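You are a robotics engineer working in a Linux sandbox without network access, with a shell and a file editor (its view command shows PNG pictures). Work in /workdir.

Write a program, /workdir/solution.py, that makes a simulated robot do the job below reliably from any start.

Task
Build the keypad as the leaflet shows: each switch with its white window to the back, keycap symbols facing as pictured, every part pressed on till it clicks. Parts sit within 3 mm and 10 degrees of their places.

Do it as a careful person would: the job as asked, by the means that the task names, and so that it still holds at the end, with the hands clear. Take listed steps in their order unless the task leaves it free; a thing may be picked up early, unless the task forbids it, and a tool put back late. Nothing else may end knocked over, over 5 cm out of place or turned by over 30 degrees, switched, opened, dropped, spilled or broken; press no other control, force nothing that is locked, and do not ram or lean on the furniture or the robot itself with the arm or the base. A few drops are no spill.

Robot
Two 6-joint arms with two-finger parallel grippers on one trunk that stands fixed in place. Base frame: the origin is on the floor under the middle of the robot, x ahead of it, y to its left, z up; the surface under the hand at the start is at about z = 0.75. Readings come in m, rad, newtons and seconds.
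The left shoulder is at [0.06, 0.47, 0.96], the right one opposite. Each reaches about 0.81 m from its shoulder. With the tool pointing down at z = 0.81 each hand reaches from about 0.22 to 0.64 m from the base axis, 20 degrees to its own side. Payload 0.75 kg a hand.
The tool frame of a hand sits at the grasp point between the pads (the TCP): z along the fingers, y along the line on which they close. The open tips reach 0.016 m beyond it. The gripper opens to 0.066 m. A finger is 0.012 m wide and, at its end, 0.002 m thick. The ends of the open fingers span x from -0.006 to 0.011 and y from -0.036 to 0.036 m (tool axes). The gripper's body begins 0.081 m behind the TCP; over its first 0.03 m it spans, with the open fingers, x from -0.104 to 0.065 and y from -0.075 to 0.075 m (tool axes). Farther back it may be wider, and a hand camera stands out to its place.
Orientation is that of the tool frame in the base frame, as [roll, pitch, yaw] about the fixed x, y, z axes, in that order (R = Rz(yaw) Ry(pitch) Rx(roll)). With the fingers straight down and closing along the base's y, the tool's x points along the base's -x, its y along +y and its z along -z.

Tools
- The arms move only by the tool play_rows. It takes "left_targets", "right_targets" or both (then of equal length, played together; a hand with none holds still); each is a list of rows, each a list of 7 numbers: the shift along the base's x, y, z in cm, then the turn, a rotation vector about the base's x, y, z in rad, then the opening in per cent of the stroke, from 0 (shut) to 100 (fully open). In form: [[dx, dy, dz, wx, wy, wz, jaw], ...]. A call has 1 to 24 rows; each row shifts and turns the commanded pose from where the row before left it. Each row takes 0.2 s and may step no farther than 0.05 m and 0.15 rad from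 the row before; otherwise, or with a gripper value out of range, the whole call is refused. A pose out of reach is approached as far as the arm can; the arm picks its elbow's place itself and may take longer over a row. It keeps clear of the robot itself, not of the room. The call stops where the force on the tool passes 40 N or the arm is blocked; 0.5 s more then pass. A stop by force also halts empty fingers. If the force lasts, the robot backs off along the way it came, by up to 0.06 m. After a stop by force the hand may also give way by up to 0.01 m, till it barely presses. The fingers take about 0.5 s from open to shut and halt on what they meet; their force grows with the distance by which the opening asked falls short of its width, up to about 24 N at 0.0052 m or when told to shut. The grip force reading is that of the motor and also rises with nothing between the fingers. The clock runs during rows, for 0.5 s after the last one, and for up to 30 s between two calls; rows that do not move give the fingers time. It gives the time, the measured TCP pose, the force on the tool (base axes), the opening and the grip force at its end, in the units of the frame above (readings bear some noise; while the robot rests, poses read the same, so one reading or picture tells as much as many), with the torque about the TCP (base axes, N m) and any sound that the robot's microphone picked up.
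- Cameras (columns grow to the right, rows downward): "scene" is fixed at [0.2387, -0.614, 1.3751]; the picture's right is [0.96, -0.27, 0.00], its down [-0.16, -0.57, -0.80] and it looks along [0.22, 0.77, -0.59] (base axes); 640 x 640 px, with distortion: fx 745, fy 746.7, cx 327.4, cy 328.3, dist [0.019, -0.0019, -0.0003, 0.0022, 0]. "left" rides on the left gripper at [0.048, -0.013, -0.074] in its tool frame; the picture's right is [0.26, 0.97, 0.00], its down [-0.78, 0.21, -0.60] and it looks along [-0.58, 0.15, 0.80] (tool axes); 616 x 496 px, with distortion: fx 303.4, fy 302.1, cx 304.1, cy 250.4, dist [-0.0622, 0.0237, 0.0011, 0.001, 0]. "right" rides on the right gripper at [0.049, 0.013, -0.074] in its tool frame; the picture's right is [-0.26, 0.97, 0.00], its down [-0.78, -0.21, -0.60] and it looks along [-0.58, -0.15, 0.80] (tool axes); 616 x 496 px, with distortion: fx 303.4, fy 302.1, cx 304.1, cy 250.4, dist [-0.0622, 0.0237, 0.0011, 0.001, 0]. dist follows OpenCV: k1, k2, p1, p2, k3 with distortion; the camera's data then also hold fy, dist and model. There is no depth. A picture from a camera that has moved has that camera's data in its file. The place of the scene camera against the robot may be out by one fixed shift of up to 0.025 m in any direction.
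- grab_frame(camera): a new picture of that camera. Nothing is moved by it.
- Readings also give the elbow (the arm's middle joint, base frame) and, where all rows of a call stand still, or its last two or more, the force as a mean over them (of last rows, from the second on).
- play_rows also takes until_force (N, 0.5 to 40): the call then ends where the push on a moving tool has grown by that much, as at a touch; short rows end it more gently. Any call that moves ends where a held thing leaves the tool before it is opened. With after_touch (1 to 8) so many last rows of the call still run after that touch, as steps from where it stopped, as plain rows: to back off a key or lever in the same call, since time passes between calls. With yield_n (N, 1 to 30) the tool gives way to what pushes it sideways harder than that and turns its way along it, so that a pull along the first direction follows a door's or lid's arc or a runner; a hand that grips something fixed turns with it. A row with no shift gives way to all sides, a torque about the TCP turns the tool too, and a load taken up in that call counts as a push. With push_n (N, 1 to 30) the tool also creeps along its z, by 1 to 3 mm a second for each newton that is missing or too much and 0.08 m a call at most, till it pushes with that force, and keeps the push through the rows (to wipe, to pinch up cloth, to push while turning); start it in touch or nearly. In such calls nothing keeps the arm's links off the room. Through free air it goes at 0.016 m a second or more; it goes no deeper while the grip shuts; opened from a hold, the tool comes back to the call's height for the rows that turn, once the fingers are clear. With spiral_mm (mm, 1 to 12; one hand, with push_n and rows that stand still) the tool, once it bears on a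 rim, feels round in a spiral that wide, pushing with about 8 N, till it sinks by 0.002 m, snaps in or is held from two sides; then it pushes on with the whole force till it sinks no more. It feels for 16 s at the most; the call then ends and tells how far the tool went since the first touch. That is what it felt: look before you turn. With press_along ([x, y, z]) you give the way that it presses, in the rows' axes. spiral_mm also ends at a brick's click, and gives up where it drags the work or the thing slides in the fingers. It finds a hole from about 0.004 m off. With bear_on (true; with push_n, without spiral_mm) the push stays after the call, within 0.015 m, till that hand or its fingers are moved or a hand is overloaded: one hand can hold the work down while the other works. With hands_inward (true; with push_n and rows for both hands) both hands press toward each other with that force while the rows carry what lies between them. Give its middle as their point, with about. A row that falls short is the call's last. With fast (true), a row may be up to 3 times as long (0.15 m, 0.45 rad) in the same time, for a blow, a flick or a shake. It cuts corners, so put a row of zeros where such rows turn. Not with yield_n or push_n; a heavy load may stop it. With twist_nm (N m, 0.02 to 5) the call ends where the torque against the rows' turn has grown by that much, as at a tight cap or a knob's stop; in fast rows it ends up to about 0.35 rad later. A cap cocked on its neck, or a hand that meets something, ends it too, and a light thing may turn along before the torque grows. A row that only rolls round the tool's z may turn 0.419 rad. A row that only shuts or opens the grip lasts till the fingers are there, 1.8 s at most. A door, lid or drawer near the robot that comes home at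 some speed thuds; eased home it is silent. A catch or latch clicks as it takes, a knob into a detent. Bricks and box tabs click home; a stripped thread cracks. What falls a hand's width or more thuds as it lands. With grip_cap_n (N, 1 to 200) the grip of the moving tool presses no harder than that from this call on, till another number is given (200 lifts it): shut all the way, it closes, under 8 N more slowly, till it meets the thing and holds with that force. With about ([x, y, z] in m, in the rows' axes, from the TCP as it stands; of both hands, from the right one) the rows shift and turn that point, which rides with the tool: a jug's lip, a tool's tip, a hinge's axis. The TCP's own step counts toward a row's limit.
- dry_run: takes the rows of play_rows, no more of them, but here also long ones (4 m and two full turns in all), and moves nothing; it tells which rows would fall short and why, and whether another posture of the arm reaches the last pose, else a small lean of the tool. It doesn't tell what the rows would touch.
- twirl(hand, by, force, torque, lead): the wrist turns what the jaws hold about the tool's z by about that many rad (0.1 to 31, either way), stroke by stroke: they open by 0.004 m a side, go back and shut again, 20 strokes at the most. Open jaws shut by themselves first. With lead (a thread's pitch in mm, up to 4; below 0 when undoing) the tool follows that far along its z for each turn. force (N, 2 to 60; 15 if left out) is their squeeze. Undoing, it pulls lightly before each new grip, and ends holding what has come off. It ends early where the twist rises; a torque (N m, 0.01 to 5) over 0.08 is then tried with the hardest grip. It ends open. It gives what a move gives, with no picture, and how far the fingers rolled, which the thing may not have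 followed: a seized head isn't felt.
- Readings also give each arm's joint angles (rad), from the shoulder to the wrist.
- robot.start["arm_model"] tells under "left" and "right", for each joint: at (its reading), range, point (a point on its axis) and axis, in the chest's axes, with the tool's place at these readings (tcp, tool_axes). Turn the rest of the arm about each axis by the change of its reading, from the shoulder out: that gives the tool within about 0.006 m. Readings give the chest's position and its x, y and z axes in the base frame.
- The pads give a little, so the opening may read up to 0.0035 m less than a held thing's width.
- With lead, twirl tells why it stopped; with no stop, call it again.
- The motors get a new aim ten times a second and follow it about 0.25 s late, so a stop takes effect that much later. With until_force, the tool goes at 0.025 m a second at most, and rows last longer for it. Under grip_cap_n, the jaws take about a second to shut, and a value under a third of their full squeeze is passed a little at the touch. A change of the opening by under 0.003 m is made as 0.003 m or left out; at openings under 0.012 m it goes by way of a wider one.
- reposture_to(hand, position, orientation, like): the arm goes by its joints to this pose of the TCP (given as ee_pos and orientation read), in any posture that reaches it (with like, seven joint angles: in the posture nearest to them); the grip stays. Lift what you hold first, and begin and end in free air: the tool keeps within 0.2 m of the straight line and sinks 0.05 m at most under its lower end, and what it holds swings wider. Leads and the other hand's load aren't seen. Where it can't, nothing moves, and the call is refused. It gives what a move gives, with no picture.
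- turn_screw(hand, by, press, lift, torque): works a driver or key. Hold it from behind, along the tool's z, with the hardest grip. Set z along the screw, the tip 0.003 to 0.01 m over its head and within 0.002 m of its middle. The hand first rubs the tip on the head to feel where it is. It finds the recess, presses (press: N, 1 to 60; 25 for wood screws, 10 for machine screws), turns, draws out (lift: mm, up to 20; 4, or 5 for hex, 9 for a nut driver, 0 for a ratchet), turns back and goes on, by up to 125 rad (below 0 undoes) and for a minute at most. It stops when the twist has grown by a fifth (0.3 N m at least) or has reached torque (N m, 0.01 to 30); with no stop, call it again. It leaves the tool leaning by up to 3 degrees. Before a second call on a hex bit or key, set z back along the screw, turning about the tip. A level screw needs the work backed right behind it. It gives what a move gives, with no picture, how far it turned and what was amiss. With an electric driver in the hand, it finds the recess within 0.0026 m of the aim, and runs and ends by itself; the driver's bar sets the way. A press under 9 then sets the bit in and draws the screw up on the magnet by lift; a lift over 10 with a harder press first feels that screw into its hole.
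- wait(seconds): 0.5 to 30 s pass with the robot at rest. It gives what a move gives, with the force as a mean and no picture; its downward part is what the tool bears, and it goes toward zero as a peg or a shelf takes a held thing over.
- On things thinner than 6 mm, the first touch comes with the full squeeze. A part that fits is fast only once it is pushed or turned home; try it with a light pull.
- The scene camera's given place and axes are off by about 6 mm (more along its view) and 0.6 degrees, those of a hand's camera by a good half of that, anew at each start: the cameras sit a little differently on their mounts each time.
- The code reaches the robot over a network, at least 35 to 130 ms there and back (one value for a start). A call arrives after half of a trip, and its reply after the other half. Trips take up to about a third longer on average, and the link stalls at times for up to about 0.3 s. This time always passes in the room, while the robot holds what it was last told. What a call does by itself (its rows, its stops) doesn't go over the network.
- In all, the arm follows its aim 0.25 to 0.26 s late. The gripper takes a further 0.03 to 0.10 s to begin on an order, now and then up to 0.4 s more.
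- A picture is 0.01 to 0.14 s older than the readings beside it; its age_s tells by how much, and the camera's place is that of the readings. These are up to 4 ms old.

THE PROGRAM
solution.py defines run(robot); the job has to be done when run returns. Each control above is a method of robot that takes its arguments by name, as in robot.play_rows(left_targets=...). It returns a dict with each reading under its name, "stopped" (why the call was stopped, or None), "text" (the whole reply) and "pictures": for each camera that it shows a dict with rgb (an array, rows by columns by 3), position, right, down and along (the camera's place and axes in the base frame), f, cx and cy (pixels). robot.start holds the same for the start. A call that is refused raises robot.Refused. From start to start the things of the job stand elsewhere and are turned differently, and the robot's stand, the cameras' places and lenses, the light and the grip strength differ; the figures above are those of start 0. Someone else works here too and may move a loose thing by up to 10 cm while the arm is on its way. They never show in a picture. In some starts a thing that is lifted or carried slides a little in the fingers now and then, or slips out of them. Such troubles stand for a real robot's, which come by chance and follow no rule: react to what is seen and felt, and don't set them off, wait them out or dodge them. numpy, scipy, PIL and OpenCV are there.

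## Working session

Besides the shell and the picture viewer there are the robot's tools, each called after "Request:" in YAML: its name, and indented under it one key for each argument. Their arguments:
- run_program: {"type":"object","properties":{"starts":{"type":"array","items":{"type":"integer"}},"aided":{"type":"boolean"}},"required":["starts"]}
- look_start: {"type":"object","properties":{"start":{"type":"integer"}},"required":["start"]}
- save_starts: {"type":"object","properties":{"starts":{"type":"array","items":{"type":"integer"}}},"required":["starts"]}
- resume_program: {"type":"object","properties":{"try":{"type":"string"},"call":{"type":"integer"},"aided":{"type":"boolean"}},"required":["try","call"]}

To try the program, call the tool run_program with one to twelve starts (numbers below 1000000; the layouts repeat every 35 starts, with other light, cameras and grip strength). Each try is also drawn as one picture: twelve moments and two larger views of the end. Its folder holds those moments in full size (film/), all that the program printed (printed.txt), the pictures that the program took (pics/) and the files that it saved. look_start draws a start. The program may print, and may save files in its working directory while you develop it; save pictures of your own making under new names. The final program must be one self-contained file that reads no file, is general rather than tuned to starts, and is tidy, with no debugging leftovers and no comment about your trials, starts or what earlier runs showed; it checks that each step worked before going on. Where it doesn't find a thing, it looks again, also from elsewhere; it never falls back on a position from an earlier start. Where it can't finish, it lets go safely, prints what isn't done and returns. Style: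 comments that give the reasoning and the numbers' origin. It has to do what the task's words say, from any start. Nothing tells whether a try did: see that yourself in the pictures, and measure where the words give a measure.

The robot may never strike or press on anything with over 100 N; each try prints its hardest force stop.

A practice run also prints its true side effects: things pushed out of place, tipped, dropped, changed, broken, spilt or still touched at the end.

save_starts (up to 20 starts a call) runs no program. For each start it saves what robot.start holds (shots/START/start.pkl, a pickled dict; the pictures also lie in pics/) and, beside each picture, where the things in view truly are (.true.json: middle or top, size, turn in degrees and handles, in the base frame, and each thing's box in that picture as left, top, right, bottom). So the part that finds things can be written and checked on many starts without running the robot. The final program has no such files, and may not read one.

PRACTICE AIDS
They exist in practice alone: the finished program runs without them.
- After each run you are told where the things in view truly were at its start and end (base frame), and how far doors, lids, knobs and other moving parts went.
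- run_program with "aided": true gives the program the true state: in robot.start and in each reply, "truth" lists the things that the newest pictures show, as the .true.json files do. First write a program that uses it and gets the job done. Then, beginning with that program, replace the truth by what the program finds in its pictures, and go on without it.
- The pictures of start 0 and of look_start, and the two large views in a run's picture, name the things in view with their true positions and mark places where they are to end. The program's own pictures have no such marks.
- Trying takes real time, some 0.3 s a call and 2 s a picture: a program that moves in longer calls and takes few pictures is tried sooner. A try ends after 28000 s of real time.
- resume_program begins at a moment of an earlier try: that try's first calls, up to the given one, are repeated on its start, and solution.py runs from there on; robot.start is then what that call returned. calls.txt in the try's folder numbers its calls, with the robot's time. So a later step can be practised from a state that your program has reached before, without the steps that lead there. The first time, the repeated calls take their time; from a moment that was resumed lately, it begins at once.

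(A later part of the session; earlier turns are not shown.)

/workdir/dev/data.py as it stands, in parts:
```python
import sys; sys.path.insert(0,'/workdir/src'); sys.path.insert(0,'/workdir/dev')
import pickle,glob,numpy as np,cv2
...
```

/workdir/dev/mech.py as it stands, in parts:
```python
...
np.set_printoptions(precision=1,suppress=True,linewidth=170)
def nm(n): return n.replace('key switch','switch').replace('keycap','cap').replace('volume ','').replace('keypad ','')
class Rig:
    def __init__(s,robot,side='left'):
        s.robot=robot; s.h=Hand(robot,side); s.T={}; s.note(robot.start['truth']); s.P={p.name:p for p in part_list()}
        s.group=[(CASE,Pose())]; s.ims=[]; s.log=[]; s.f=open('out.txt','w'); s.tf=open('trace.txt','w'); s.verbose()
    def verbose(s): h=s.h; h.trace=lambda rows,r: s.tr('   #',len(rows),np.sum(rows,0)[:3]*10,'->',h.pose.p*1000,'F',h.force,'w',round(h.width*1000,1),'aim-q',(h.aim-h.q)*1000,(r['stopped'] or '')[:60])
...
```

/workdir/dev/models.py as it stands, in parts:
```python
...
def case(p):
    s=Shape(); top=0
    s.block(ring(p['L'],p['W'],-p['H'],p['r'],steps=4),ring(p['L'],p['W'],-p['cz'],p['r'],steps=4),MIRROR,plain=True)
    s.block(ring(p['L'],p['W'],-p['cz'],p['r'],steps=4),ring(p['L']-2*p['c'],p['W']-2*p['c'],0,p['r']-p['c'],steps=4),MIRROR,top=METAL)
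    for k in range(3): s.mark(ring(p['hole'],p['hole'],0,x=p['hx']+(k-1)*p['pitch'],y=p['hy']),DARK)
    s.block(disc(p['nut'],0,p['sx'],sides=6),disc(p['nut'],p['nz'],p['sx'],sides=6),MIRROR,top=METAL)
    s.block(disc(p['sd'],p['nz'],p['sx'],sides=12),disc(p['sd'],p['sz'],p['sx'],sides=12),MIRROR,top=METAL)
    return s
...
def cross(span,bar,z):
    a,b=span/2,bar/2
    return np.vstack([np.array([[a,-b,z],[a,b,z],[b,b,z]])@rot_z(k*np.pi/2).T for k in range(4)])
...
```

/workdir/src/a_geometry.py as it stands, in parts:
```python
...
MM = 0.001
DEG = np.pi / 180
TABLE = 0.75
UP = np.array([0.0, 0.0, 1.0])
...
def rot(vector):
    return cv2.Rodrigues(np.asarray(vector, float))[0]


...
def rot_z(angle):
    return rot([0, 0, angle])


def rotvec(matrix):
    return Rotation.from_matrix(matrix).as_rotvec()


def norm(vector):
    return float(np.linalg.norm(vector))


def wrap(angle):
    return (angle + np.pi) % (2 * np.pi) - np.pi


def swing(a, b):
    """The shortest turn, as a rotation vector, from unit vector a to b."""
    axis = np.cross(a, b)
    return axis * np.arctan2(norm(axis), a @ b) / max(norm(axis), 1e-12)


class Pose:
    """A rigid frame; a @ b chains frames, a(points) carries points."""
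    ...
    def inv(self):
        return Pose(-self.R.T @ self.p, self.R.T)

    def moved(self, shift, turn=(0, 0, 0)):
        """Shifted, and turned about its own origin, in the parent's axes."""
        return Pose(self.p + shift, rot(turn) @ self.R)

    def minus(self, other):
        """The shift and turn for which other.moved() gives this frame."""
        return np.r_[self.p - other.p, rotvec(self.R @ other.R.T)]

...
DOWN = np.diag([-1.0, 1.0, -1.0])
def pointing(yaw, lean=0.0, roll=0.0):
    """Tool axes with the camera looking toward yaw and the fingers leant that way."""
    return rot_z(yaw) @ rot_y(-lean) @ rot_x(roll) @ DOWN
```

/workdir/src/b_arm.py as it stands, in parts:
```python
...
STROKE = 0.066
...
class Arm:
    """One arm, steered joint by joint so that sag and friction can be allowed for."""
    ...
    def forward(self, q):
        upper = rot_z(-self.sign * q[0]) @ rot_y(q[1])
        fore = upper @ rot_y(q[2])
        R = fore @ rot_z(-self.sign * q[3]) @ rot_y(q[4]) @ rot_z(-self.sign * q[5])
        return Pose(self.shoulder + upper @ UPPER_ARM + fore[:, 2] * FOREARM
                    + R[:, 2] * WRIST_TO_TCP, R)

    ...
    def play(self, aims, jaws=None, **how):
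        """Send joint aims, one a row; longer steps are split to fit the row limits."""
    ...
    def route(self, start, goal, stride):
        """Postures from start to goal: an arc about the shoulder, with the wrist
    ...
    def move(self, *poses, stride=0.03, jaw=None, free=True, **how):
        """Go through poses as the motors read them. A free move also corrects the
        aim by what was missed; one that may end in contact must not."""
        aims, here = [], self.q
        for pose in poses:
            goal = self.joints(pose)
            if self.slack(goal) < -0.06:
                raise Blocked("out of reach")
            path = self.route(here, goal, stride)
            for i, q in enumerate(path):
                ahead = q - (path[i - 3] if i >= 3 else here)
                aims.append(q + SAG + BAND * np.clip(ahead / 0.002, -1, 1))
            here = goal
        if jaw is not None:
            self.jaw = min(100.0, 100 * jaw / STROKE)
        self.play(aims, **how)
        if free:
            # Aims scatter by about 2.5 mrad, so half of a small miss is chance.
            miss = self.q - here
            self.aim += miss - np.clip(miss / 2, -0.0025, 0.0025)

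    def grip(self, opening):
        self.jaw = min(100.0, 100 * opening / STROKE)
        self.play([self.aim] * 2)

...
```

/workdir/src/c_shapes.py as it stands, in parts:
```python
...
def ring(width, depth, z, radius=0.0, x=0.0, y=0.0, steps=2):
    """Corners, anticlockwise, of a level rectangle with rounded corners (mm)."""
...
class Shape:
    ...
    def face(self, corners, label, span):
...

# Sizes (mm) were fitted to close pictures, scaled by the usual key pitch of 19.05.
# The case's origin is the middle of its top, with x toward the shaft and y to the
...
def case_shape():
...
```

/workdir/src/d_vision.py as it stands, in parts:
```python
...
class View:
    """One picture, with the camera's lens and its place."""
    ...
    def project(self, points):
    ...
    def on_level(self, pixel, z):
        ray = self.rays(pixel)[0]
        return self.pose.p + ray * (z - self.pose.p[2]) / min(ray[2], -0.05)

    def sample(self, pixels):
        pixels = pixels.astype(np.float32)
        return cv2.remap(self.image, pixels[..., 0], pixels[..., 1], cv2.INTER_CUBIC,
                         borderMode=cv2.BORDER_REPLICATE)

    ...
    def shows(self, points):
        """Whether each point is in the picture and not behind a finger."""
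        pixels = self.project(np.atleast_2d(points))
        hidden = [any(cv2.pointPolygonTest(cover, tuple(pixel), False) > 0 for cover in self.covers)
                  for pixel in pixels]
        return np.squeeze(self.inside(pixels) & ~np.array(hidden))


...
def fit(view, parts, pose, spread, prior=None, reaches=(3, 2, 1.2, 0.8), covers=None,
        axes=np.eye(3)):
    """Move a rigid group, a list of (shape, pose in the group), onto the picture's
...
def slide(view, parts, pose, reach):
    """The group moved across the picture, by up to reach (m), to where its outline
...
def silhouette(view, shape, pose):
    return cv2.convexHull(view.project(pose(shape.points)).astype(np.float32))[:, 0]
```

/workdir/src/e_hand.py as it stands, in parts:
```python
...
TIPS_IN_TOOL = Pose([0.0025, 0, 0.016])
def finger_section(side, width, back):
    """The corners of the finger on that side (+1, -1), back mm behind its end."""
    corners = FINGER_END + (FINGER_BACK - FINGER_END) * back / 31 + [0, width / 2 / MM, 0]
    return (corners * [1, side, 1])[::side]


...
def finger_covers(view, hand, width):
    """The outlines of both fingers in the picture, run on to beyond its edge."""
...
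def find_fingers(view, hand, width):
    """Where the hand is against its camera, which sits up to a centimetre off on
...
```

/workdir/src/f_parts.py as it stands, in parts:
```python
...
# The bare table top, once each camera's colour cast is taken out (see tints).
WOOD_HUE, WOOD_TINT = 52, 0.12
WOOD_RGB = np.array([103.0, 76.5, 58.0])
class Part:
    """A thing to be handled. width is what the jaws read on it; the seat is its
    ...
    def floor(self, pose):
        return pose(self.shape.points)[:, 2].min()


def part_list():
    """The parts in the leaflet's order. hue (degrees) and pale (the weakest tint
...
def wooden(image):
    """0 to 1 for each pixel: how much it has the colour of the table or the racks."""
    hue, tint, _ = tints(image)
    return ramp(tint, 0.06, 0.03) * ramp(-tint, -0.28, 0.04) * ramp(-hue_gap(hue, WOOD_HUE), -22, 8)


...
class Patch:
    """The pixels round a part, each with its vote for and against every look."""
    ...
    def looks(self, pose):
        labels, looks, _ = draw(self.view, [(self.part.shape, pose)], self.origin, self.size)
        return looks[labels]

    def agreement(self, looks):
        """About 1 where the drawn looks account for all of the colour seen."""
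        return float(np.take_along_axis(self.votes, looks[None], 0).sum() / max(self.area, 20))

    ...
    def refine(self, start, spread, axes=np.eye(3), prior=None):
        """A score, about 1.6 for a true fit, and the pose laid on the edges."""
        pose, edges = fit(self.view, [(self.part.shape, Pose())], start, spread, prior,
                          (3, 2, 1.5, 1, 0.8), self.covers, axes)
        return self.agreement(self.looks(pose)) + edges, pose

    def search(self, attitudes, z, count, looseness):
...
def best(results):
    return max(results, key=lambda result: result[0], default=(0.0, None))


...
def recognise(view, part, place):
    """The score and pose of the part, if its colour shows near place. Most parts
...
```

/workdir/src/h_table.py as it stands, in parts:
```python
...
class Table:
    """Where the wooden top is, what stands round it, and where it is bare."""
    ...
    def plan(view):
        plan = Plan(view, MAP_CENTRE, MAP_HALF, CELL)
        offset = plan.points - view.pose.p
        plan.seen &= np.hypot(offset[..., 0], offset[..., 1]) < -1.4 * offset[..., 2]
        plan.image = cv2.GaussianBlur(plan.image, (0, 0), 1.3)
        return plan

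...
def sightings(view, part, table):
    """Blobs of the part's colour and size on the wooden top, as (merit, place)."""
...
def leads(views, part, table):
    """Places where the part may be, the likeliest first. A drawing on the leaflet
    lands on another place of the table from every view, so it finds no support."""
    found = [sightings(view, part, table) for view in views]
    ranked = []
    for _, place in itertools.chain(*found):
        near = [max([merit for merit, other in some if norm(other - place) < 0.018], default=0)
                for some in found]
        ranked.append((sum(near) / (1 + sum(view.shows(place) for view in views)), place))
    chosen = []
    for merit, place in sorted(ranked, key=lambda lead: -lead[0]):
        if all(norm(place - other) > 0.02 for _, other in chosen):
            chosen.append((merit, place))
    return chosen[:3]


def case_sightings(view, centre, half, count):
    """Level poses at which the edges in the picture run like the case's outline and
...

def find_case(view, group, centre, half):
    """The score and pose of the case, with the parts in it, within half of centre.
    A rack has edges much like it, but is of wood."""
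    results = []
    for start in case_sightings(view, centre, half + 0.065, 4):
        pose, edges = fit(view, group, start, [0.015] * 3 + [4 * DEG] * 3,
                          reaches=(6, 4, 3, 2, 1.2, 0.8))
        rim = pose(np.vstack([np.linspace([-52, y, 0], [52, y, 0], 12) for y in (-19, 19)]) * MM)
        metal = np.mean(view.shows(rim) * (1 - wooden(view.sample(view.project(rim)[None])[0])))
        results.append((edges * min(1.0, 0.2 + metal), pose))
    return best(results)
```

```bash
cd /workdir && sed -i 's/^WOOD_HUE, WOOD_TINT = 52, 0.12$/WOOD_HUE = 52/; s/^WOOD_RGB = .*/WOOD_RGB = np.array([101.3, 78.3, 60.4])/' src/f_parts.py
cat > src/g_robot.py <<'E'
from f_parts import *  #DEV
from b_arm import *  #DEV
# ---------------------------------------------------- an arm with its camera


class Hand(Arm):
    """An arm that is told where its fingertips should truly be.

    The hand leans up to 7 degrees from its reading. That lean stays nearly the
    same when seen from the shoulder, so it is learnt once and turned with the arm."""

    def __init__(self, robot, side):
        super().__init__(robot, side)
        self.lean, self.rise = np.zeros(3), 0.0
        self.camera_in_tool = self.read.inv() @ View(robot.start["pictures"][side]).pose
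        self.camera = TIPS_IN_TOOL.inv() @ self.camera_in_tool
        self.gains, self.frames = np.ones(3), 1
        self.calibrated = False
        self.held, self.held_at = None, None

    def heading(self, place):
        return rot_z(np.arctan2(*(place - self.shoulder)[1::-1]))

    def span(self, place):
        return np.linalg.norm((place - self.shoulder)[..., :2], axis=-1)

    def truly(self, read):
        return read.moved(self.rise * UP, self.heading(read.p) @ self.lean) @ TIPS_IN_TOOL

    def as_read(self, pose):
        tool = pose @ TIPS_IN_TOOL.inv()
        return tool.moved(-self.rise * UP, -self.heading(tool.p) @ self.lean)

    @property
    def pose(self):
        return self.truly(self.read)

    def room(self, pose):
        return self.slack(self.joints(self.as_read(pose)))

    def way(self, poses):
        """The postures by which go() passes through poses."""
        stops = [self.q] + [self.joints(self.as_read(pose)) for pose in poses]
        return [q for a, b in zip(stops, stops[1:]) for q in self.route(a, b, 0.03)]

    def go(self, *poses, **how):
        self.move(*[self.as_read(pose) for pose in poses], **how)

    def joint_step(self, shift, yaw=0.0):
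        """The change of posture for a move of a few millimetres. The waist and elbow
        stick and then jump, so they rest; the wrist aims the tips, at 0.3 degrees a mm."""
        joints, rows = [1, 3, 4, 5], [0, 1, 2, 5]
        here = self.truly(self.forward(self.q))
        J = np.array([self.truly(self.forward(self.q + 1e-4 * np.eye(6)[j])).minus(here)
                      for j in joints]).T / 1e-4
        step = np.zeros(6)
        step[joints] = np.linalg.solve(J[rows], np.r_[shift, yaw])
        return step

    def nudge(self, pose, **how):
        miss = pose.minus(self.pose)
        self.move(self.forward(self.q + self.joint_step(miss[:3], miss[5])), **how)

    def reach(self, pose, within=0.6 * MM, height=1.0 * MM):
        """Repeat short moves till the fingertips are near their place. They come
        from above, since the shoulder jumps by millimetres when it turns back."""
        for _ in range(6):
            miss = pose.minus(self.pose)
            if norm(miss[:2]) > 5 * MM or norm(miss[3:5]) > 2.5 * DEG:
                self.go(pose.moved(min(max(-miss[2], 0), 3 * MM) * UP), stride=0.006)
            elif abs(miss[2]) > height:
                self.nudge(pose.moved(0.5 * height * UP), stride=0.004)
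            elif norm(miss[:2]) > within or abs(miss[5]) > 1.5 * DEG:
                self.nudge(pose.moved(-miss[2] * UP), stride=0.004)
            else:
                break

    def place_view(self, view):
        view.hand = self.truly(view.read)
        view.pose = view.hand @ self.camera
        view.covers = finger_covers(view, view.hand, view.width)
        return view

    def look(self, frames=1):
        """A picture; the mean of several frames has less grain."""
        replies = [self.robot.grab_frame(camera=self.side) for _ in range(frames)]
        pictures = [reply["pictures"][self.side] for reply in replies]
        rgb = np.mean([picture["rgb"] for picture in pictures], 0) * self.gains
        view = View(dict(pictures[-1], rgb=rgb))
        view.read, view.width = view.pose @ self.camera_in_tool.inv(), self.width
        self.read, self.q = view.read, self.joints(view.read)
        self.place_view(view)
        if hasattr(self, "saw"): self.saw(self, view, pictures[-1], replies[-1].get("truth"))  #DEV
        return view

    def calibrate(self, views):
        """Learn the camera's mount, colour cast and grain from views of the table. In
        the mean of pictures from several places only the fingers stay sharp."""
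        blend = copy.copy(views[0])
        blend.image = np.mean([view.image for view in views], 0)
        hand, score = find_fingers(blend, blend.hand, blend.width)
        self.finger_score = score  #DEV
        self.camera = hand.inv() @ blend.pose
        spots = np.array(list(itertools.product(np.arange(0.28, 0.5, 0.01),
                                                np.arange(-0.1, 0.25, 0.01), [TABLE])))
        wood = np.vstack([view.sample(view.project(spots)[None])[0][view.shows(spots)]
                          for view in map(self.place_view, views)]) + 1
        self.gains = WOOD_RGB / np.median(wood / wood.mean(1, keepdims=True), 0) / WOOD_RGB.mean()
        for view in views:
            view.image *= self.gains
        self.frames = int(np.clip(np.median([view.grain for view in views]) ** 2 / 4, 1, 3))
        self.calibrated = True

    def level(self, view, case):
        """Learn the lean and height error from the case, which lies level on the table."""
        before = view.pose.inv() @ case
        self.lean = self.lean + self.heading(view.read.p).T @ swing(case.R[:, 2], UP)
        self.rise += TABLE + CASE_HEIGHT - (self.place_view(view).pose @ before).p[2]
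        return self.place_view(view).pose @ before
E
cat > src/i_plan.py <<'E'
from g_robot import *  #DEV
from h_table import *  #DEV
# ---------------------------------------------------------------- planning

# Corners of the hand behind its fingers (mm): the fingers' rail, the housing on one
# side, the camera on the other, and the wrist.
HULL = MM * np.vstack([ring(70, 150, -90), ring(70, 150, -127), ring(70, 75, -90),
                       ring(50, 56, -97, x=-81), ring(50, 56, -150, x=-81),
                       ring(28, 66, -90, x=49), ring(70, 70, -216)])
# The trunk's clearance from the base axis; the hands stop 0.22 from it, less their body.
TRUNK = 0.15
# Between these distances from its shoulder an arm holds a position to a millimetre.
STEADY = (0.33, 0.51)
# Leans at which the hand's body still clears a bare table.
LEANS = np.array([-35, -27, -15, 0, 15, 27, 35, 42, 50]) * DEG
# How far beyond a thing's origin the fingertips go. On a switch they take the flange:
# higher up it squirts out, lower down they meet the case before it is in.
DEPTH = {"switch": 2.3 * MM, "cap": 1.5 * MM, "knob": 2.5 * MM, "case": 13 * MM}


class Trouble(Exception):
    """A step did not come out as it should."""


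def upright(pose):
    return Pose(pose.p, rot_z(pose.yaw))


def lifted(pose, height):
    return pose.moved(max(TABLE + height - pose.p[2], 0) * UP)


def backed(pose, distance):
    return pose.moved(-distance * pose.R[:, 2])


class Planner:
    """Chooses poses and ways for the hands. Costs are in units of one small risk."""

    def __init__(self):
        self.table = self.case = self.builder = None
        self.loose = []

    def case_height(self, points):
        """The height over the table, at these points, of the case with all on it."""
        if self.case.pose is None:
            return np.zeros(len(points))
        x, y, _ = np.abs(self.case.pose.inv()(points)).T
        return np.select([(x < 0.052) & (y < 0.014), (x < 0.063) & (y < 0.03)], [0.042, 0.024])

    def risk(self, hand, pose, slack=None):
        """The cost of a pose: for the body in things, and joints near their ends."""
        slack = hand.room(pose) if slack is None else slack
        points = pose(HULL)
        height = 0.026
        if self.table is not None:
            height = np.maximum(self.table.at(self.table.height, points), self.case_height(points))
        sunk = (TABLE + height - points[:, 2]).max()
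        trunk = TRUNK - np.hypot(points[:, 0], points[:, 1]).min()
        return (max(sunk, 0) / 0.005 + max(trunk, 0) / 0.005 + 5 * max(0.12 - slack, 0)
                + 100 * (slack < 0))

    def way(self, hand, goal):
        """Poses that lead to goal: up, across and down, drawn back from the leaflet
        and stood upright where the straight way would brush something."""
        def clear_of_all(pose):
            place = np.r_[min(pose.p[0], 0.36), pose.p[1], max(pose.p[2], TABLE + 0.14)]
            place[:2] += (hand.shoulder - place)[:2] * max(1 - 0.46 / hand.span(place), 0)
            return Pose(place, rot(swing(pose.R[:, 2], -UP)) @ pose.R)

        def cost(way):
            postures = hand.way(way)
            return 0.01 * len(postures) + max(
                self.risk(hand, hand.truly(hand.forward(q)), hand.slack(q) + 0.04) for q in postures)

        height = 0.065 if norm(goal.minus(hand.pose)[:2]) > 0.02 else 0.0
        first, last = lifted(hand.pose, height), lifted(goal, height)
        detours = [[], [clear_of_all(first)], [clear_of_all(last)],
                   [clear_of_all(first), clear_of_all(last)]]
        return min(([first, *detour, last, goal] for detour in detours), key=cost)

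    def vantage(self, hand, place, distance, sight=-0.4):
        """The cost and pose for looking at place from about that distance. sight is
        the line's slope in the hand: -0.4 runs between the fingertips."""
        options = []
        for yaw, lean, extra in itertools.product(np.arange(-180, 180, 20) * DEG,
                                                  np.array([-12, 0, 15, 30]) * DEG,
                                                  (0, 0.05, 0.1, 0.2)):
            R = pointing(yaw, lean)
            ray = R @ [sight, 0.1 * hand.sign, 0.92]
            pose = Pose(place - ray / norm(ray) * (distance + extra) - R @ hand.camera.p, R)
            options.append((self.risk(hand, pose) + 25 * extra + 2 * lean ** 2
                            + 0.1 * norm(pose.minus(hand.pose)[3:]), pose))
        return min(options, key=lambda option: option[0])

    @staticmethod
    def hold(thing, R):
        """The fingertips' pose on the thing; their lower corner stays off its floor."""
        place = thing.pose.p + DEPTH[thing.kind] * R[:, 2]
        place[2] = max(place[2], thing.floor(thing.pose) + 1.5 * MM + 5 * MM * abs(R[2, 0]))
        return Pose(place, R)

    def grasp_risk(self, hand, thing, pose):
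        """Also counts the fingers on a neighbour, and lines on which a grasp has failed."""
        section = [finger_section(side, thing.width + 10 * MM, back)
                   for side in (1, -1) for back in (0, 15)]
        points = pose(np.vstack(section) * MM)
        crowded = sum(np.linalg.norm(points - other.pose.p, axis=1).min() < 0.014
                      for other in self.loose if other is not thing and other.pose is not None)
        if thing is not self.case:
            crowded += np.any(TABLE + self.case_height(points) > points[:, 2] + 3 * MM)
        failed = sum(abs(line @ pose.R[:, 1]) ** 8 for line in thing.missed)
        return self.risk(hand, pose) + 3 * crowded + 2.5 * failed

    def final_grasp(self, part):
        """Tool axes with which the builder can take the part straight to its seat, or
        None. The fingers close from front to back, where the neighbours leave room."""
        hand = self.builder
        if part.pose.tilt > 10 * DEG or hand.span(part.pose.p) > STEADY[1] + 0.035:
            return None
        turns = np.arange(0, 360, 30 if part.kind == "knob" else 180) * DEG
        options = [pointing(part.pose.yaw + turn) for turn in turns]
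        costs = [self.grasp_risk(hand, part, self.hold(part, R)) for R in options]
        rolls = [abs(hand.joints(Pose(part.pose.p, R))[5]) for R in options]
        choice = np.argmin(np.array(costs) + 0.1 * np.array(rolls))
        return options[choice] if costs[choice] < 3 else None

    def bench_cost(self, hand, case):
        """What speaks against hand building on the case there, with either grasp."""
        seats = case(np.array([[KEY_X[0] * MM, 0, 0], [SHAFT_X * MM, 0, 0]]))
        span = hand.span(seats)
        return (max(self.risk(hand, Pose(seat, pointing(case.yaw + turn)))
                    for seat in seats for turn in (0, np.pi))
                + max(span.max() - STEADY[1], STEADY[0] - span.min(), 0) / 0.015)

    def spots(self, thing):
        """Bare places for the thing in the builder's steady reach, as (cost, pose)."""
        table, hand = self.table, self.builder
        points = table.points[::5, ::5][table.room[::5, ::5] > 0.02]
        span = hand.span(points)
        cost = (np.maximum(span - STEADY[1] + 0.01, STEADY[0] - span).clip(0) / 0.02
                + (points[:, 0] - table.leaflet + 0.14).clip(0) / 0.01
                + (0.27 - np.hypot(points[:, 0], points[:, 1])).clip(0) / 0.01)
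        if thing is self.case:
            outline = np.vstack([ring(120, 54, 0), ring(60, 54, 0), ring(0, 74, 0), ring(120, 0, 0),
                                 ring(60, 0, 0), ring(0, 30, 0)]) * MM
            yaws = np.arange(0, 180, 15) * DEG
            room = np.array([table.at(table.room, points[:, None] + outline @ rot_z(yaw).T).min(1)
                             for yaw in yaws])
            cost = cost + (0.025 - room).clip(0) / 0.01 + 50 * (room < 0.008)
        else:
            yaws = [0.0]
            gap = np.linalg.norm((points - self.case.pose.p)[:, :2], axis=1)
            cost = (cost + (0.045 - table.at(table.room, points)).clip(0) / 0.008
                    + (0.11 - gap).clip(0) / 0.01)[None]
        chosen = []
        for k, i in zip(*np.unravel_index(np.argsort(cost, axis=None)[:4000], cost.shape)):
            if len(chosen) < 24 and cost[k, i] < 50 and all(
                    norm(points[i] - pose.p) + 0.04 * abs(np.sin(yaws[k] - pose.yaw)) > 0.03
                    for _, pose in chosen):
                chosen.append((cost[k, i], Pose(points[i], rot_z(yaws[k]))))
        if thing is self.case:
            chosen = [(cost + self.bench_cost(hand, pose.moved(CASE_HEIGHT * UP)), pose)
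                      for cost, pose in chosen]
        return chosen

    def berth(self, hand, thing, spots, lean):
        """The cost, place and tool axes for setting the thing down with that lean."""
        options = [(np.inf, None, None)]
        for cost, spot in sorted(spots, key=lambda option: option[0]):
            if cost < min(option[0] for option in options):
                turns = np.arange(0, 360, 180 if thing is self.case else 30) * DEG
                for R in (pointing(spot.yaw + turn, lean) for turn in turns):
                    pose = Pose(spot.p + 0.006 * UP, R)
                    options.append((cost + self.risk(hand, pose)
                                    + 0.05 * abs(hand.joints(pose)[5]), spot.p, R))
        return min(options, key=lambda option: option[0])

    @staticmethod
    def tilt_cost(thing, tilt):
        """A cap or knob that is set down askew falls upright; a switch is top-heavy. Of
        a thing that lies on its head, one turn can only bring it on to its side."""
        allowed = {"case": 3, "switch": 12, "cap": 35, "knob": 30}[thing.kind] * DEG
        return min((tilt / allowed) ** 2, 4 + 4 * tilt)

    def ferry(self, hands, thing):
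        """The cheapest way to take the thing to a bare place and stand it upright, as
        (cost, hand, tool axes for taking it, place, tool axes there)."""
        spots, pose = self.spots(thing), thing.pose
        faces = pose.R[:, 1:2] if thing is self.case else pose.R[:, :2]
        square = [np.arctan2(face[1], face[0]) + k * np.pi / 2 for face in faces.T for k in (1, -1)]
        askew = [0] if thing is self.case else [0, -15, 15, -30, 30, 45]
        options = []
        for hand in hands:
            berths = {lean: self.berth(hand, thing, spots, lean) for lean in LEANS}
            for yaw, off, lean in itertools.product(square, np.array(askew) * DEG, LEANS):
                R = pointing(yaw + off, lean)
                if thing.kind == "knob":
                    skew = np.arcsin(abs(pose.R[:, 2] @ R[:, 1]))
                else:
                    skew = np.arccos(min(np.abs(R[:, 1] @ faces).max(), 1))
                cost = (self.grasp_risk(hand, thing, self.hold(thing, R)) + (skew / 0.35) ** 2
                        + lean ** 2 + 0.3 * (hand is not self.builder))
                for berth_cost, place, final in berths.values():
                    if place is not None:
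                        tilt = Pose(R=final @ R.T @ pose.R).tilt
                        options.append((cost + berth_cost + self.tilt_cost(thing, tilt),
                                        hand, R, place, final))
        return min(options, key=lambda option: option[0], default=(np.inf,) * 5)
E
cat > src/j_job.py <<'E'
from i_plan import *  #DEV
def note(*words): pass  #DEV
# ----------------------------------------------------------------- the job

# Fingertip places and leans from which the left hand's camera sees all of its side.
SURVEY = [(0.34, 0.27, -12), (0.42, 0.27, 15), (0.40, 0.08, 15), (0.32, 0.07, -10)]
SURVEY_HEIGHT = 0.22
# Scores under which a fit is not believed; true fits reach 1.6 and 0.7.
PART_SCORE, CASE_SCORE = 0.9, 0.4
SETBACKS = (Trouble, Blocked)


class Job:
    """Builds the keypad. One arm, the builder, sets all parts; the case and any part
    that it cannot take squarely are first ferried into its steady reach."""

    def __init__(self, robot):
        self.hands = [Hand(robot, side) for side in ("left", "right")]
        self.parts, self.seated = part_list(), []
        self.case = Part("case", "case", case_shape(), 53.8)
        self.plan = Planner()
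        self.plan.case, self.plan.loose = self.case, list(self.parts)
        self.out = list(self.hands)
        self.views, self.surveys = [], 0

    # ---- moving and looking

    def park(self, hand):
        hand.go(*self.plan.way(hand, Pose([0.3, 0.5 * hand.sign, 1.0], pointing(0))))
        self.out.remove(hand)

    def travel(self, hand, goal, jaw=None):
        """The arms hold each other off, so only one is out over the table at a time."""
        for other in [other for other in self.out if other is not hand]:
            self.park(other)
        self.out = [hand]
        hand.go(*self.plan.way(hand, goal), jaw=jaw)
        if norm(goal.p - hand.pose.p) > 0.03:
            raise Trouble("the arm fell short")

    def look_at(self, place, distance, hand=None):
        hands = [hand] if hand else self.hands
        sight = -0.15 if hand and hand.held else -0.4
        options = [(self.plan.vantage(hand, place, distance, sight), hand) for hand in hands]
        (_, pose), hand = min(options, key=lambda o: o[0][0] + 0.7 * (o[1] not in self.out))
        self.travel(hand, pose, None if hand.held else STROKE)
        view = hand.look(hand.frames)
        if hand.held:
            view.covers.append(silhouette(view, hand.held.shape, view.hand @ hand.held_at))
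        self.plan.table.note(Table.plan(view))
        return hand, view

    def survey(self):
        """Look the whole table over with both hands, each time from other places."""
        shift = 0.025 * np.array([np.sin(2 * self.surveys), np.sin(4.5 * self.surveys), 0])
        self.surveys += 1
        self.views = []
        for hand in sorted(self.hands, key=lambda hand: hand not in self.out):
            views = []
            for x, y, lean in SURVEY:
                # The camera is toed in by 15 degrees.
                self.travel(hand, Pose(shift + [x, y * hand.sign, TABLE + SURVEY_HEIGHT],
                                       pointing(-15 * DEG * hand.sign, lean * DEG)), STROKE)
                views.append(hand.look())
            if not hand.calibrated:
                hand.calibrate(views)
                note("calibrated", hand.side, hand.finger_score, hand.gains * 100, [v.grain for v in views], hand.frames)  #DEV
            self.views += [(hand, view) for view in views]
        self.read_survey()

    def read_survey(self):
        views = [hand.place_view(view) for hand, view in self.views]
        self.plan.table = Table(views)
        for part in self.plan.loose:
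            part.leads = leads(views, part, self.plan.table)
            part.pose = Pose(part.leads[0]) if part.leads else None
        self.case.leads = case_leads(views, self.group(), self.plan.table)
        note("survey", self)  #DEV

    def group(self):
        """The case with the parts in it, drawn from the bottom up."""
        return [(self.case.shape, Pose())] + [(part.shape, part.seat) for part in self.seated]

    def find(self, thing, hand=None):
        """Follow the leads till a close look shows the thing; when they run out, survey
        again. Gives the hand that saw it, and its view."""
        for attempt in range(4):
            for _ in range(5):
                if not thing.leads:
                    break
                place = thing.leads.pop(0)
                seer, view = self.look_at(place, 0.21 if thing is self.case else 0.16, hand)
                pose = self.spot(view, thing, place)
                if pose is not None and norm((pose.p - place)[:2]) > 0.04:
                    thing.leads.insert(0, pose.p)
                elif pose is not None:
                    thing.pose, thing.leads = pose, [pose.p]
                    return seer, view
            if attempt < 3:
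                self.survey()
        raise Trouble(f"the {thing.name} is not to be seen")

    def spot(self, view, thing, place):
        """The thing's pose if the view shows it, as far from place as it may be moved."""
        if thing is self.case:
            score, pose = find_case(view, self.group(), place, 0.11)
            note("spot", thing, score, pose)  #DEV
            return pose if score > CASE_SCORE else None
        others = [other for _, other in sorted(sightings(view, thing, self.plan.table),
                                               key=lambda sighting: -sighting[0])
                  if norm(other - place) < 0.13]
        if all(norm(other - place) > 0.012 for other in others):
            others.append(place)
        score, pose = best(recognise(view, thing, other) for other in others[:3])
        note("spot", thing, score, pose)  #DEV
        return pose if score > PART_SCORE else None

    def track(self, view, thing):
        """Refine the thing's pose from a closer view."""
        if thing is self.case:
            score, pose = follow_case(view, self.group(), thing.pose)
        else:
            score, pose = follow(view, thing)
        note("track", thing, score, pose)  #DEV
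        if score < (CASE_SCORE if thing is self.case else PART_SCORE):
            raise Trouble(f"the {thing.name} is no longer there")
        thing.pose, thing.leads = pose, [pose.p]

    # ---- taking and setting down

    def take(self, hand, thing, R):
        """Close in on the thing with these tool axes, looking twice, and grip it."""
        jaw = min(thing.width + 0.016, STROKE)
        for first, gap in ((True, 0.04), (False, thing.top + DEPTH[thing.kind] + 0.006)):
            before = thing.pose
            goal = backed(self.plan.hold(thing, R), gap)
            if first:
                self.travel(hand, goal, jaw + 0.012)
            else:
                hand.go(goal, stride=0.01)
            self.track(hand.look(hand.frames), thing)
            turn = rotvec(thing.pose.R @ before.R.T)
            if norm(turn) > 40 * DEG and thing.kind != "knob":
                raise Trouble(f"the {thing.name} lies otherwise than it seemed")
            if thing.pose.tilt < 10 * DEG and thing.kind != "knob":
                R = rot_z(turn[2]) @ R
        goal = self.plan.hold(thing, R)
        thing.missed.append(R[:, 1])
        if norm(np.cross(goal.p - hand.pose.p, R[:, 2])) > 2.5 * MM:
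            hand.go(backed(goal, gap), stride=0.006)
        hand.go(backed(goal, 3 * MM), stride=0.005, jaw=jaw)
        if R[2, 2] < -0.99:
            hand.reach(goal, 1 * MM, 0.6 * MM)
        else:
            hand.go(goal, stride=0.003)
        at = hand.pose
        hand.grip(0)
        note("gripped", thing, hand.width * 1000, (at.p - goal.p) * 1000)  #DEV
        # Askew, a square part is held by its corners; by its stem, a switch reads 3 mm.
        if not 0.7 * thing.width < hand.width < 1.5 * thing.width:
            raise Trouble(f"the {thing.name} was not gripped")
        hand.held, hand.held_at = thing, hand.pose.inv() @ thing.pose
        hand.held_at.p[1] = 0
        hand.go(hand.pose.moved(0.03 * UP), stride=0.015)
        self.check_grip(hand)
        thing.missed.pop()

    @staticmethod
    def check_grip(hand):
        if hand.width < 0.7 * hand.held.width:
            raise Trouble(f"the {hand.held.name} slipped out")

    def set_down(self, hand, place, R):
        """The arm is soft, so aiming 2 mm under the table lands the thing with 1 or 2 N."""
        thing = hand.held
        lying = Pose(R=R) @ hand.held_at
        goal = Pose(place - lying.p + (lying.p[2] - thing.floor(lying)) * UP, R)
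        self.travel(hand, goal.moved(0.035 * UP))
        self.check_grip(hand)
        hand.go(goal.moved(0.008 * UP), stride=0.01)
        hand.go(goal.moved(-0.002 * UP), stride=0.003, free=False)
        note("set down", thing, (hand.pose.p - goal.p) * 1000, hand.force, (hand.pose @ hand.held_at).tilt / DEG)  #DEV
        self.let_go(hand)
        thing.missed = []

    def let_go(self, hand):
        """Open a little and draw the fingers out the way they point."""
        if hand.held:
            hand.held.pose = hand.pose @ hand.held_at
            hand.held.leads = [hand.held.pose.p]
        hand.held = None
        hand.grip(hand.width + 0.009)
        hand.go(backed(hand.pose, 0.012), hand.pose.moved(0.03 * UP - 0.012 * hand.pose.R[:, 2]),
                stride=0.008)

    def ferry(self, thing):
        cost, hand, R, place, final = self.plan.ferry(self.hands, thing)
        note("ferry", thing, cost, hand, R, place, final)  #DEV
        if cost > 50:
            raise Trouble(f"no safe way to move the {thing.name}")
        self.take(hand, thing, R)
        self.set_down(hand, place, final)

    def put_aside(self, hand):
        """Stand what the hand holds on a bare place."""
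        thing, spots = hand.held, self.plan.spots(hand.held)
        options = [self.plan.berth(hand, thing, spots, lean) for lean in LEANS]
        options = [(cost + self.plan.tilt_cost(thing, Pose(R=R @ hand.held_at.R).tilt), place, R)
                   for cost, place, R in options if place is not None]
        if not options:
            raise Trouble("no bare place")
        self.set_down(hand, *min(options, key=lambda option: option[0])[1:])

    def recover(self):
        """After a setback: empty the hand without dropping anything, and lift it clear."""
        for hand in list(self.out):
            for _ in range(3):
                try:
                    hand.play([hand.aim])
                    if hand.held and hand.width > 0.6 * hand.held.width:
                        hand.go(hand.pose.moved(0.02 * UP), stride=0.01)
                        self.put_aside(hand)
                    else:
                        self.let_go(hand)
                    break
                except SETBACKS as setback:
                    print("While recovering:", setback)

    # ---- building

    def prepare(self):
        """Survey, level both hands on the case, and choose the builder."""
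        self.survey()
        for hand in sorted(self.hands, key=lambda hand: hand not in self.out):
            _, view = self.find(self.case, hand)
            self.case.pose = hand.level(view, self.case.pose)
            note("level", hand.side, hand.lean / DEG, hand.rise * 1000)  #DEV
        self.read_survey()
        self.case.leads.insert(0, self.case.pose.p)
        costs = []
        for hand in self.hands:
            self.plan.builder = hand
            costs.append(min(self.plan.bench_cost(hand, self.case.pose),
                             self.plan.ferry(self.hands, self.case)[0] + 1)
                         + sum(hand.span(part.pose.p) > 0.62 for part in self.parts if part.pose) / 2)
        self.plan.builder = self.hands[np.argmin(costs)]
        note("builder", np.array(costs))  #DEV

    def case_is_handy(self):
        return (self.case.pose.tilt < 4 * DEG
                and self.plan.bench_cost(self.plan.builder, self.case.pose) < self.tolerance)

    def ready_case(self):
        """Have the case lie flat where the builder is steady."""
        self.tolerance = 1.5
        for moves in range(4):
            near = self.plan.builder.span(self.case.pose.p) < 0.6
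            hand, view = self.find(self.case, self.plan.builder if near else None)
            # A tilt that shows on two bare places is the hand's own.
            if moves and self.case.pose.tilt < (4 * DEG if moves == 1 else 12 * DEG):
                self.case.pose = hand.level(view, self.case.pose)
                note("level", hand.side, hand.lean / DEG, hand.rise * 1000)  #DEV
            if self.case_is_handy():
                return
            self.ferry(self.case)
            self.tolerance += 1.5
        raise Trouble("no good place for the case")

    def gauge(self, part, wide=False):
        """The held part's pose against its seat, both fitted in one picture, so that
        the arm's errors drop out."""
        hand = self.plan.builder
        self.check_grip(hand)
        view = hand.look(hand.frames)
        score, pose = in_hand(view, part, hand.held_at, hand.sign)
        note("in hand", part, score, view, pose)  #DEV
        if score < 0.7 * PART_SCORE:
            raise Trouble(f"the {part.name} has turned in the fingers")
        hand.held_at = view.hand.inv() @ pose
        view.covers.append(silhouette(view, part.shape, pose))
        self.track(view, self.case)
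        offset = self.case.pose.inv() @ pose
        offset.p[:2] -= part.seat.p[:2]
        note("gauge", part, offset, hand.force)  #DEV
        return offset

    def over_seat(self, part, height):
        seat = self.case.pose @ Pose(np.r_[part.seat.p[:2], height])
        return seat @ self.plan.builder.held_at.inv()

    def line_up(self, part):
        """Bring the held part to within half a millimetre, 3 mm over its rim."""
        hand = self.plan.builder
        for _ in range(4):
            hand.reach(self.over_seat(part, part.rim + 3.5 * MM), 0.4 * MM, 1.5 * MM)
            offset = self.gauge(part)
            if norm(offset.p[:2]) < 0.7 * MM and abs(offset.yaw) < 2.5 * DEG:
                break

    def feel_in(self, part):
        """Lower the part with about 3 N and stir it. The arm wanders by a millimetre,
        more than the fit allows; a harder push would drag the light case along."""
        hand = self.plan.builder
        hand.nudge(self.over_seat(part, part.rim - 4.5 * MM), stride=0.002, free=False)
        note("lowered", part, self.gauge(part))  #DEV
        turns = np.arange(1, 23) * np.pi / 4
        radii = np.interp(turns, [0, 4, 14, 17.3], [0.5, 1.5, 3, 0]) * MM
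        hand.play([hand.aim + hand.joint_step([r * np.cos(a), r * np.sin(a), 0])
                   for r, a in zip(radii, turns)])
        return self.gauge(part)

    def press(self):
        """Press down, harder step by step, till something clicks; parts take 13 to 19 N."""
        hand = self.plan.builder
        rest, last = hand.aim.copy(), 0
        for force in (14, 19, 24, 29):
            if hand.clicked():
                break
            hand.play([rest + hand.load(f) for f in np.linspace(last, force, 4)])
            note("press", force, hand.force, hand.pose.p * 1000, hand.sounds)  #DEV
            last = force
        hand.play([rest + hand.load(last / 2), rest])
        return hand.clicked()

    def press_home(self, part):
        """Press on a part that stands loose in its seat, with the shut fingertips."""
        hand = self.plan.builder
        top = self.case.pose(part.seat.p + (part.top + 1 * MM) * UP)
        R = min((pointing(self.case.pose.yaw + turn) for turn in (0, np.pi)),
                key=lambda R: norm(rotvec(R @ hand.pose.R.T)))
        self.travel(hand, Pose(top + 0.015 * UP, R), 0)
        hand.reach(Pose(top + 3 * MM * UP, R), 0.8 * MM, 1.5 * MM)
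        hand.nudge(Pose(top - 3 * MM * UP, R), stride=0.003, free=False)
        clicked = self.press()
        hand.go(hand.pose.moved(0.03 * UP), stride=0.01)
        return clicked

    def insert(self, part):
        """Set the held part into its seat; True once it has clicked."""
        hand = self.plan.builder
        if part.kind == "knob":
            # Any turn of the knob will do, so the wrist takes the easier one.
            R = min((pointing(self.case.pose.yaw + turn) for turn in (0, np.pi)),
                    key=lambda R: abs(hand.joints(Pose(self.case.pose.p, R))[5]))
            hand.held_at.R = R.T @ upright(self.case.pose).R
        self.travel(hand, self.over_seat(part, part.rim + 0.04))
        self.gauge(part)
        hand.go(self.over_seat(part, part.rim + 0.012), stride=0.01)
        hand.sounds = []
        for _ in range(4):
            self.line_up(part)
            offset = self.feel_in(part)
            if part.kind == "switch":
                # The fingertips meet the case 1.5 mm before a switch is home.
                if offset.p[2] < part.rim - 1.7 * MM:
                    self.let_go(hand)
                    return hand.clicked() or self.press_home(part)
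            elif norm(offset.p[:2]) < 1.5 * MM and self.press():
                self.let_go(hand)
                return True
            hand.nudge(self.over_seat(part, part.rim + 8 * MM), stride=0.004)
        raise Trouble(f"the {part.name} does not go in")

    def install(self, part):
        self.ready_case()
        for _ in range(5):
            self.find(part)
            R = self.plan.final_grasp(part)
            if R is not None:
                self.take(self.plan.builder, part, R)
                if not self.insert(part):
                    raise Trouble(f"the {part.name} did not click")
                return
            self.ferry(part)
        raise Trouble(f"the {part.name} does not come to hand")

    def build(self):
        self.prepare()
        for part in self.parts:
            for attempt in range(6):
                try:
                    self.install(part)
                    break
                except SETBACKS as setback:
                    print("Setback:", setback)
                    note("SETBACK", setback)  #DEV
                    self.recover()
            else:
                return
            self.seated.append(part)
            self.plan.loose.remove(part)
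            note("SEATED", part)  #DEV

    def finish(self):
        for hand in list(self.out):
            self.park(hand)
        missing = [part.name for part in self.parts if part not in self.seated]
        print("Not done: " + ", ".join(missing) if missing else "The keypad is built.")


def run(robot):
    job = Job(robot)
    try:
        job.build()
    except SETBACKS as setback:
        print("Stopped:", setback)
        job.recover()
    job.finish()
E
python - <<'E'
def sub(f,a,b,n=1):
    f='/workdir/src/'+f; s=open(f).read(); assert s.count(a)>=1,(f,a); open(f,'w').write(s.replace(a,b,n))
sub('h_table.py','''        if all(norm(place - other) > 0.02 for _, other in chosen):
            chosen.append((merit, place))
    return chosen[:3]''','''        if all(norm(place - other) > 0.02 for other in chosen):
            chosen.append(place)
    leads.last = sorted([m for m, p in ranked if any(p is c for c in chosen)])[::-1]  #DEV
    return chosen[:3]''')
sub('h_table.py','''def find_case(view, group, centre, half):
    """The score and pose of the case, with the parts in it, within half of centre.
    A rack has edges much like it, but is of wood."""
    results = []
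    for start in case_sightings(view, centre, half + 0.065, 4):
        pose, edges = fit(view, group, start, [0.015] * 3 + [4 * DEG] * 3,
                          reaches=(6, 4, 3, 2, 1.2, 0.8))
        rim = pose(np.vstack([np.linspace([-52, y, 0], [52, y, 0], 12) for y in (-19, 19)]) * MM)
        metal = np.mean(view.shows(rim) * (1 - wooden(view.sample(view.project(rim)[None])[0])))
        results.append((edges * min(1.0, 0.2 + metal), pose))
    return best(results)
''','''def metal_share(view, case):
    """How much of the case's top is in view, and how much of that is not wood."""
    rim = case(np.vstack([np.linspace([-52, y, 0], [52, y, 0], 12) for y in (-19, 19)]) * MM)
    shown = view.shows(rim)
    metal = 1 - wooden(view.sample(view.project(rim)[None])[0])
    return shown.mean(), (metal @ shown + 0.5) / (shown.sum() + 1)


def find_case(view, group, centre, half):
    """The score and pose of the case, with the parts in it, within half of centre.
    A rack has edges much like it, but is of wood."""
    results = []
    for start in case_sightings(view, centre, half + 0.065, 4):
        pose, edges = fit(view, group, start, [0.015] * 3 + [4 * DEG] * 3,
                          reaches=(6, 4, 3, 2, 1.2, 0.8))
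        shown, metal = metal_share(view, pose)
        results.append((edges * min(1, 0.4 + shown) * min(1, 0.4 + metal), pose))
    return best(results)


def follow_case(view, group, last):
    """The score and pose of the case, within some millimetres of where it was."""
    start = last if last.tilt > 4 * DEG else Pose(last.p, rot_z(last.yaw))
    pose, edges = max((fit(view, group, pose, [5 * MM] * 3 + [2 * DEG] * 3, None, (4, 3, 2, 1.2, 0.8))
                       for pose in (start, slide(view, group, start, 8 * MM))), key=lambda r: r[1])
    return edges * min(1, 0.5 + metal_share(view, pose)[1]), pose


def case_leads(views, group, table):
    found = [find_case(view, group, view.on_level(view.centre - [0, 110], TABLE), 0.17)
             for view in views]
    chosen = []
    case_leads.last = found  #DEV
    for score, pose in sorted(found, key=lambda result: -result[0]):
        if table.at(table.top, pose.p) and all(norm(pose.p - other) > 0.04 for other in chosen):
            chosen.append(np.r_[pose.p[:2], TABLE + CASE_HEIGHT])
    return chosen[:3]
''')
open('/workdir/src/f_parts.py','a').write('''

def follow(view, part):
    """The score and pose of a part near its last pose, with each side tried as its back."""
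    last = part.pose
    patch = Patch(view, part, last.p)
    if not patch.shows:
        return 0.0, None
    patch = Patch(view, part, view.on_level(patch.centre, last.p[2]))
    level = last.tilt < 10 * DEG
    R = rot_z(last.yaw) if level else last.R
    spins = [0] if part.kind == "knob" else np.arange(4) * np.pi / 2
    return patch.search([R @ rot_z(spin) for spin in spins], last.p[2], 4, (1.5 if level else 8) * DEG)


def in_hand(view, part, last, sign):
    """The score and pose of a held part. The pads fix it across; along them it may
    have slid or pitched. Only the finger on the camera's side hides any of it."""
    near = [view.covers[1 if sign > 0 else 0]]
    expected = view.hand @ last
    patch = Patch(view, part, expected.p, near)
    spread = [2 * MM, 0.4 * MM, 1.2 * MM, 4 * DEG, 5 * DEG, 2 * DEG]
    result = patch.refine(expected, spread, view.hand.R)
    if result[0] < 1.45:
        starts = [view.hand @ last.moved([x * MM, 0, z * MM], [0, pitch * DEG, 0]) for x, z, pitch
                  in itertools.product((-4, -2, 0, 2, 4), (-2, 0, 2), (-20, -10, 0, 10, 20))]
        starts.sort(key=lambda pose: -patch.agreement(patch.looks(pose)))
        other = best(patch.refine(start, spread, view.hand.R) for start in starts[:4])
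        if other[0] > result[0] + 0.05:
            return other
    return result
''')
sub('b_arm.py','''    def grip(self, opening):''','''    def clicked(self):
        return any("snap" in sound or "click" in sound for sound in self.sounds)

    def grip(self, opening):''')
sub('b_arm.py','''        self.play(aims, **how)
        if free:''','''        # After a long step the arm needs one more row to come to rest.
        self.play(aims + aims[-1:] * (stride > 0.02), **how)
        if free:''')
sub('b_arm.py','''            miss = self.q - here
''','''            miss = np.clip(self.q - here, -0.02, 0.02)
''')
E
cat > dev/watch.py <<'E'
"""Development wrapper: runs the job with logs (out.txt, trace.txt, log.pkl)."""
import sys,os,time,pickle,traceback; sys.path.insert(0,'/workdir/src'); sys.path.insert(0,'/workdir/dev')
import j_job
from j_job import *
np.set_printoptions(precision=1,suppress=True,linewidth=200)
def nm(n): return n.replace('key switch','switch').replace('keycap','cap').replace('volume ','').replace('keypad ','')
class Watch:
    def __init__(s,robot):
        s.T={}; s.log=[]; s.f=open('out.txt','w'); s.tf=open('trace.txt','w'); s.t=0; s.calls=0
        s.truth(robot.start.get('truth')); j_job.note=s.note
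        w=s
        def trace(h,rows,r):
            w.t=r['t']; print('   #',h.side[0],len(rows),np.sum(rows,0)[:3]*10,'->',h.pose.p*1000,'F',h.force,'w',round(h.width*1000,1),'aim-q',(h.aim-h.q)*1000,(r['stopped'] or '')[:80],[l for l in r['text'].splitlines() if l.startswith('heard')] or '',file=w.tf,flush=True)
        Arm.trace=trace
        Hand.saw=staticmethod(s.saw)
    def truth(s,t):
        if t: s.T.update({nm(x['name']):x for x in t})
    def saw(s,h,v,pic,truth):
        s.truth(truth)
        png=cv2.imencode('.png',np.clip(np.round(v.rgb),0,255).astype('uint8'))[1]
        s.log.append(dict(pic,rgb=None,png=png,truth=dict(s.T),width=v.width,side=h.side,view=v,gains=h.gains,notes=[],held=h.held and h.held.name,held_at=h.held_at and Pose(h.held_at.p,h.held_at.R)))
    def rel(s,p):
        if p.name not in s.T or 'case' not in s.T: return ''
        c=s.T['case']; t=s.T[p.name]; c=Pose(c['centre'],rot_z(c['yaw']*DEG))
        return f"TRUE {(c.inv()(np.array(t['centre']))*1000-[0,0,5]-p.seat.p*1000*[1,1,0])} y{wrap(t['yaw']*DEG-c.yaw)/DEG:.0f} T{t['tilt']}"
    def err(s,p,pose):
        if pose is None: return 'none'
        o=f"{pose.p*1000} y{pose.yaw/DEG:.0f} T{pose.tilt/DEG:.0f}"
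        t=s.T.get(p.name)
        if t: o+=f" ERR {(pose.p-t['centre'])*1000-[0,0,5*(p.kind=='case')]} y{wrap(pose.yaw-t['yaw']*DEG)/DEG:.0f} T{t['tilt']}"
        return o
    def note(s,what,*a):
        def yl(R): return f"y{np.arctan2(-R[0,1],R[1,1])/DEG:.0f}/l{np.arcsin(-R[2,0])/DEG:.0f}"
        if what in('spot','track'):
            s.log[-1]['notes'].append((what,a[0].name,a[1],a[2],a[0].pose)); a=(a[0].name,round(a[1],2),s.err(a[0],a[2]))
        elif what=='in hand':
            s.log[-1]['notes'].append((what,a[0].name,a[1],a[3],None)); r=a[2].hand.inv()@a[3]
            a=(a[0].name,round(a[1],2),r.p*1000,rotvec(r.R@DOWN)[:2]/DEG if abs(wrap(Pose(R=r.R@DOWN).yaw))<1.6 else rotvec(r.R@pointing(np.pi))[:2]/DEG)
        elif what=='gauge': a=(a[1].p*1000,rotvec(a[1].R)/DEG,s.rel(a[0]),'F',a[2])
        elif what=='lowered': return
        elif what=='SEATED': a=(a[0].name,s.rel(a[0]))
        elif what=='ferry': a=(a[0].name,round(a[1],1))+((a[2].side,yl(a[3]),'->',a[4]*1000,yl(a[5])) if a[1]<1e9 else ())
        elif what=='survey':
            j=a[0]; t=j.plan.table; o=[f"leaflet {t.leaflet:.3f}"]
            for p in j.plan.loose+[j.case]:
                tr=s.T.get(p.name); o.append(p.name.replace(' switch','S').replace(' cap','C')+':'+','.join(f"{norm((l-tr['centre'])[:2])*1000:.0f}" if tr else str(l[:2]*1000) for l in p.leads))
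            a=o; s.log[-1]['table']=dict(top=t.top,bare=t.bare.copy(),around=t.around.astype('f'))
        a=[x.name if isinstance(x,Part) else round(float(x),2) if isinstance(x,(float,np.floating)) else np.array(x) if isinstance(x,list) and x and isinstance(x[0],float) else x for x in a]
        for f in (s.f,s.tf): print(f"{s.t:.0f}s v{len(s.log)-1}",what,*a,file=f,flush=True)
    def done(s):
        for d in s.log:
            v=d.pop('view'); d.update(campose=v.pose,hand=v.hand,read=v.read,covers=v.covers)
        pickle.dump(s.log,open('log.pkl','wb'))
def run(robot):
    w=Watch(robot)
    try: j_job.run(robot)
    except Exception: w.note('CRASH',traceback.format_exc()); raise
    finally: w.done()
E
cat > solution.py <<'E'
import sys; sys.path.insert(0,'/workdir/dev')
from watch import run
E
cat >> dev/data.py <<'E'
def load(d):
    rgb=cv2.imdecode(d['png'],1).astype('f')
    v=View(dict(d,rgb=rgb)); v.pose=d['campose']; v.hand=d['hand']; v.covers=list(d['covers'][:2]); v.width=d['width']; v.read=d['read']; return v
def runlog(pat): return pickle.load(open(sorted(glob.glob(f'/workdir/runs/{pat}/log.pkl'))[-1],'rb'))
E
python -c "
import sys; sys.path.insert(0,'dev'); import watch"
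```

```text
(no output)
```

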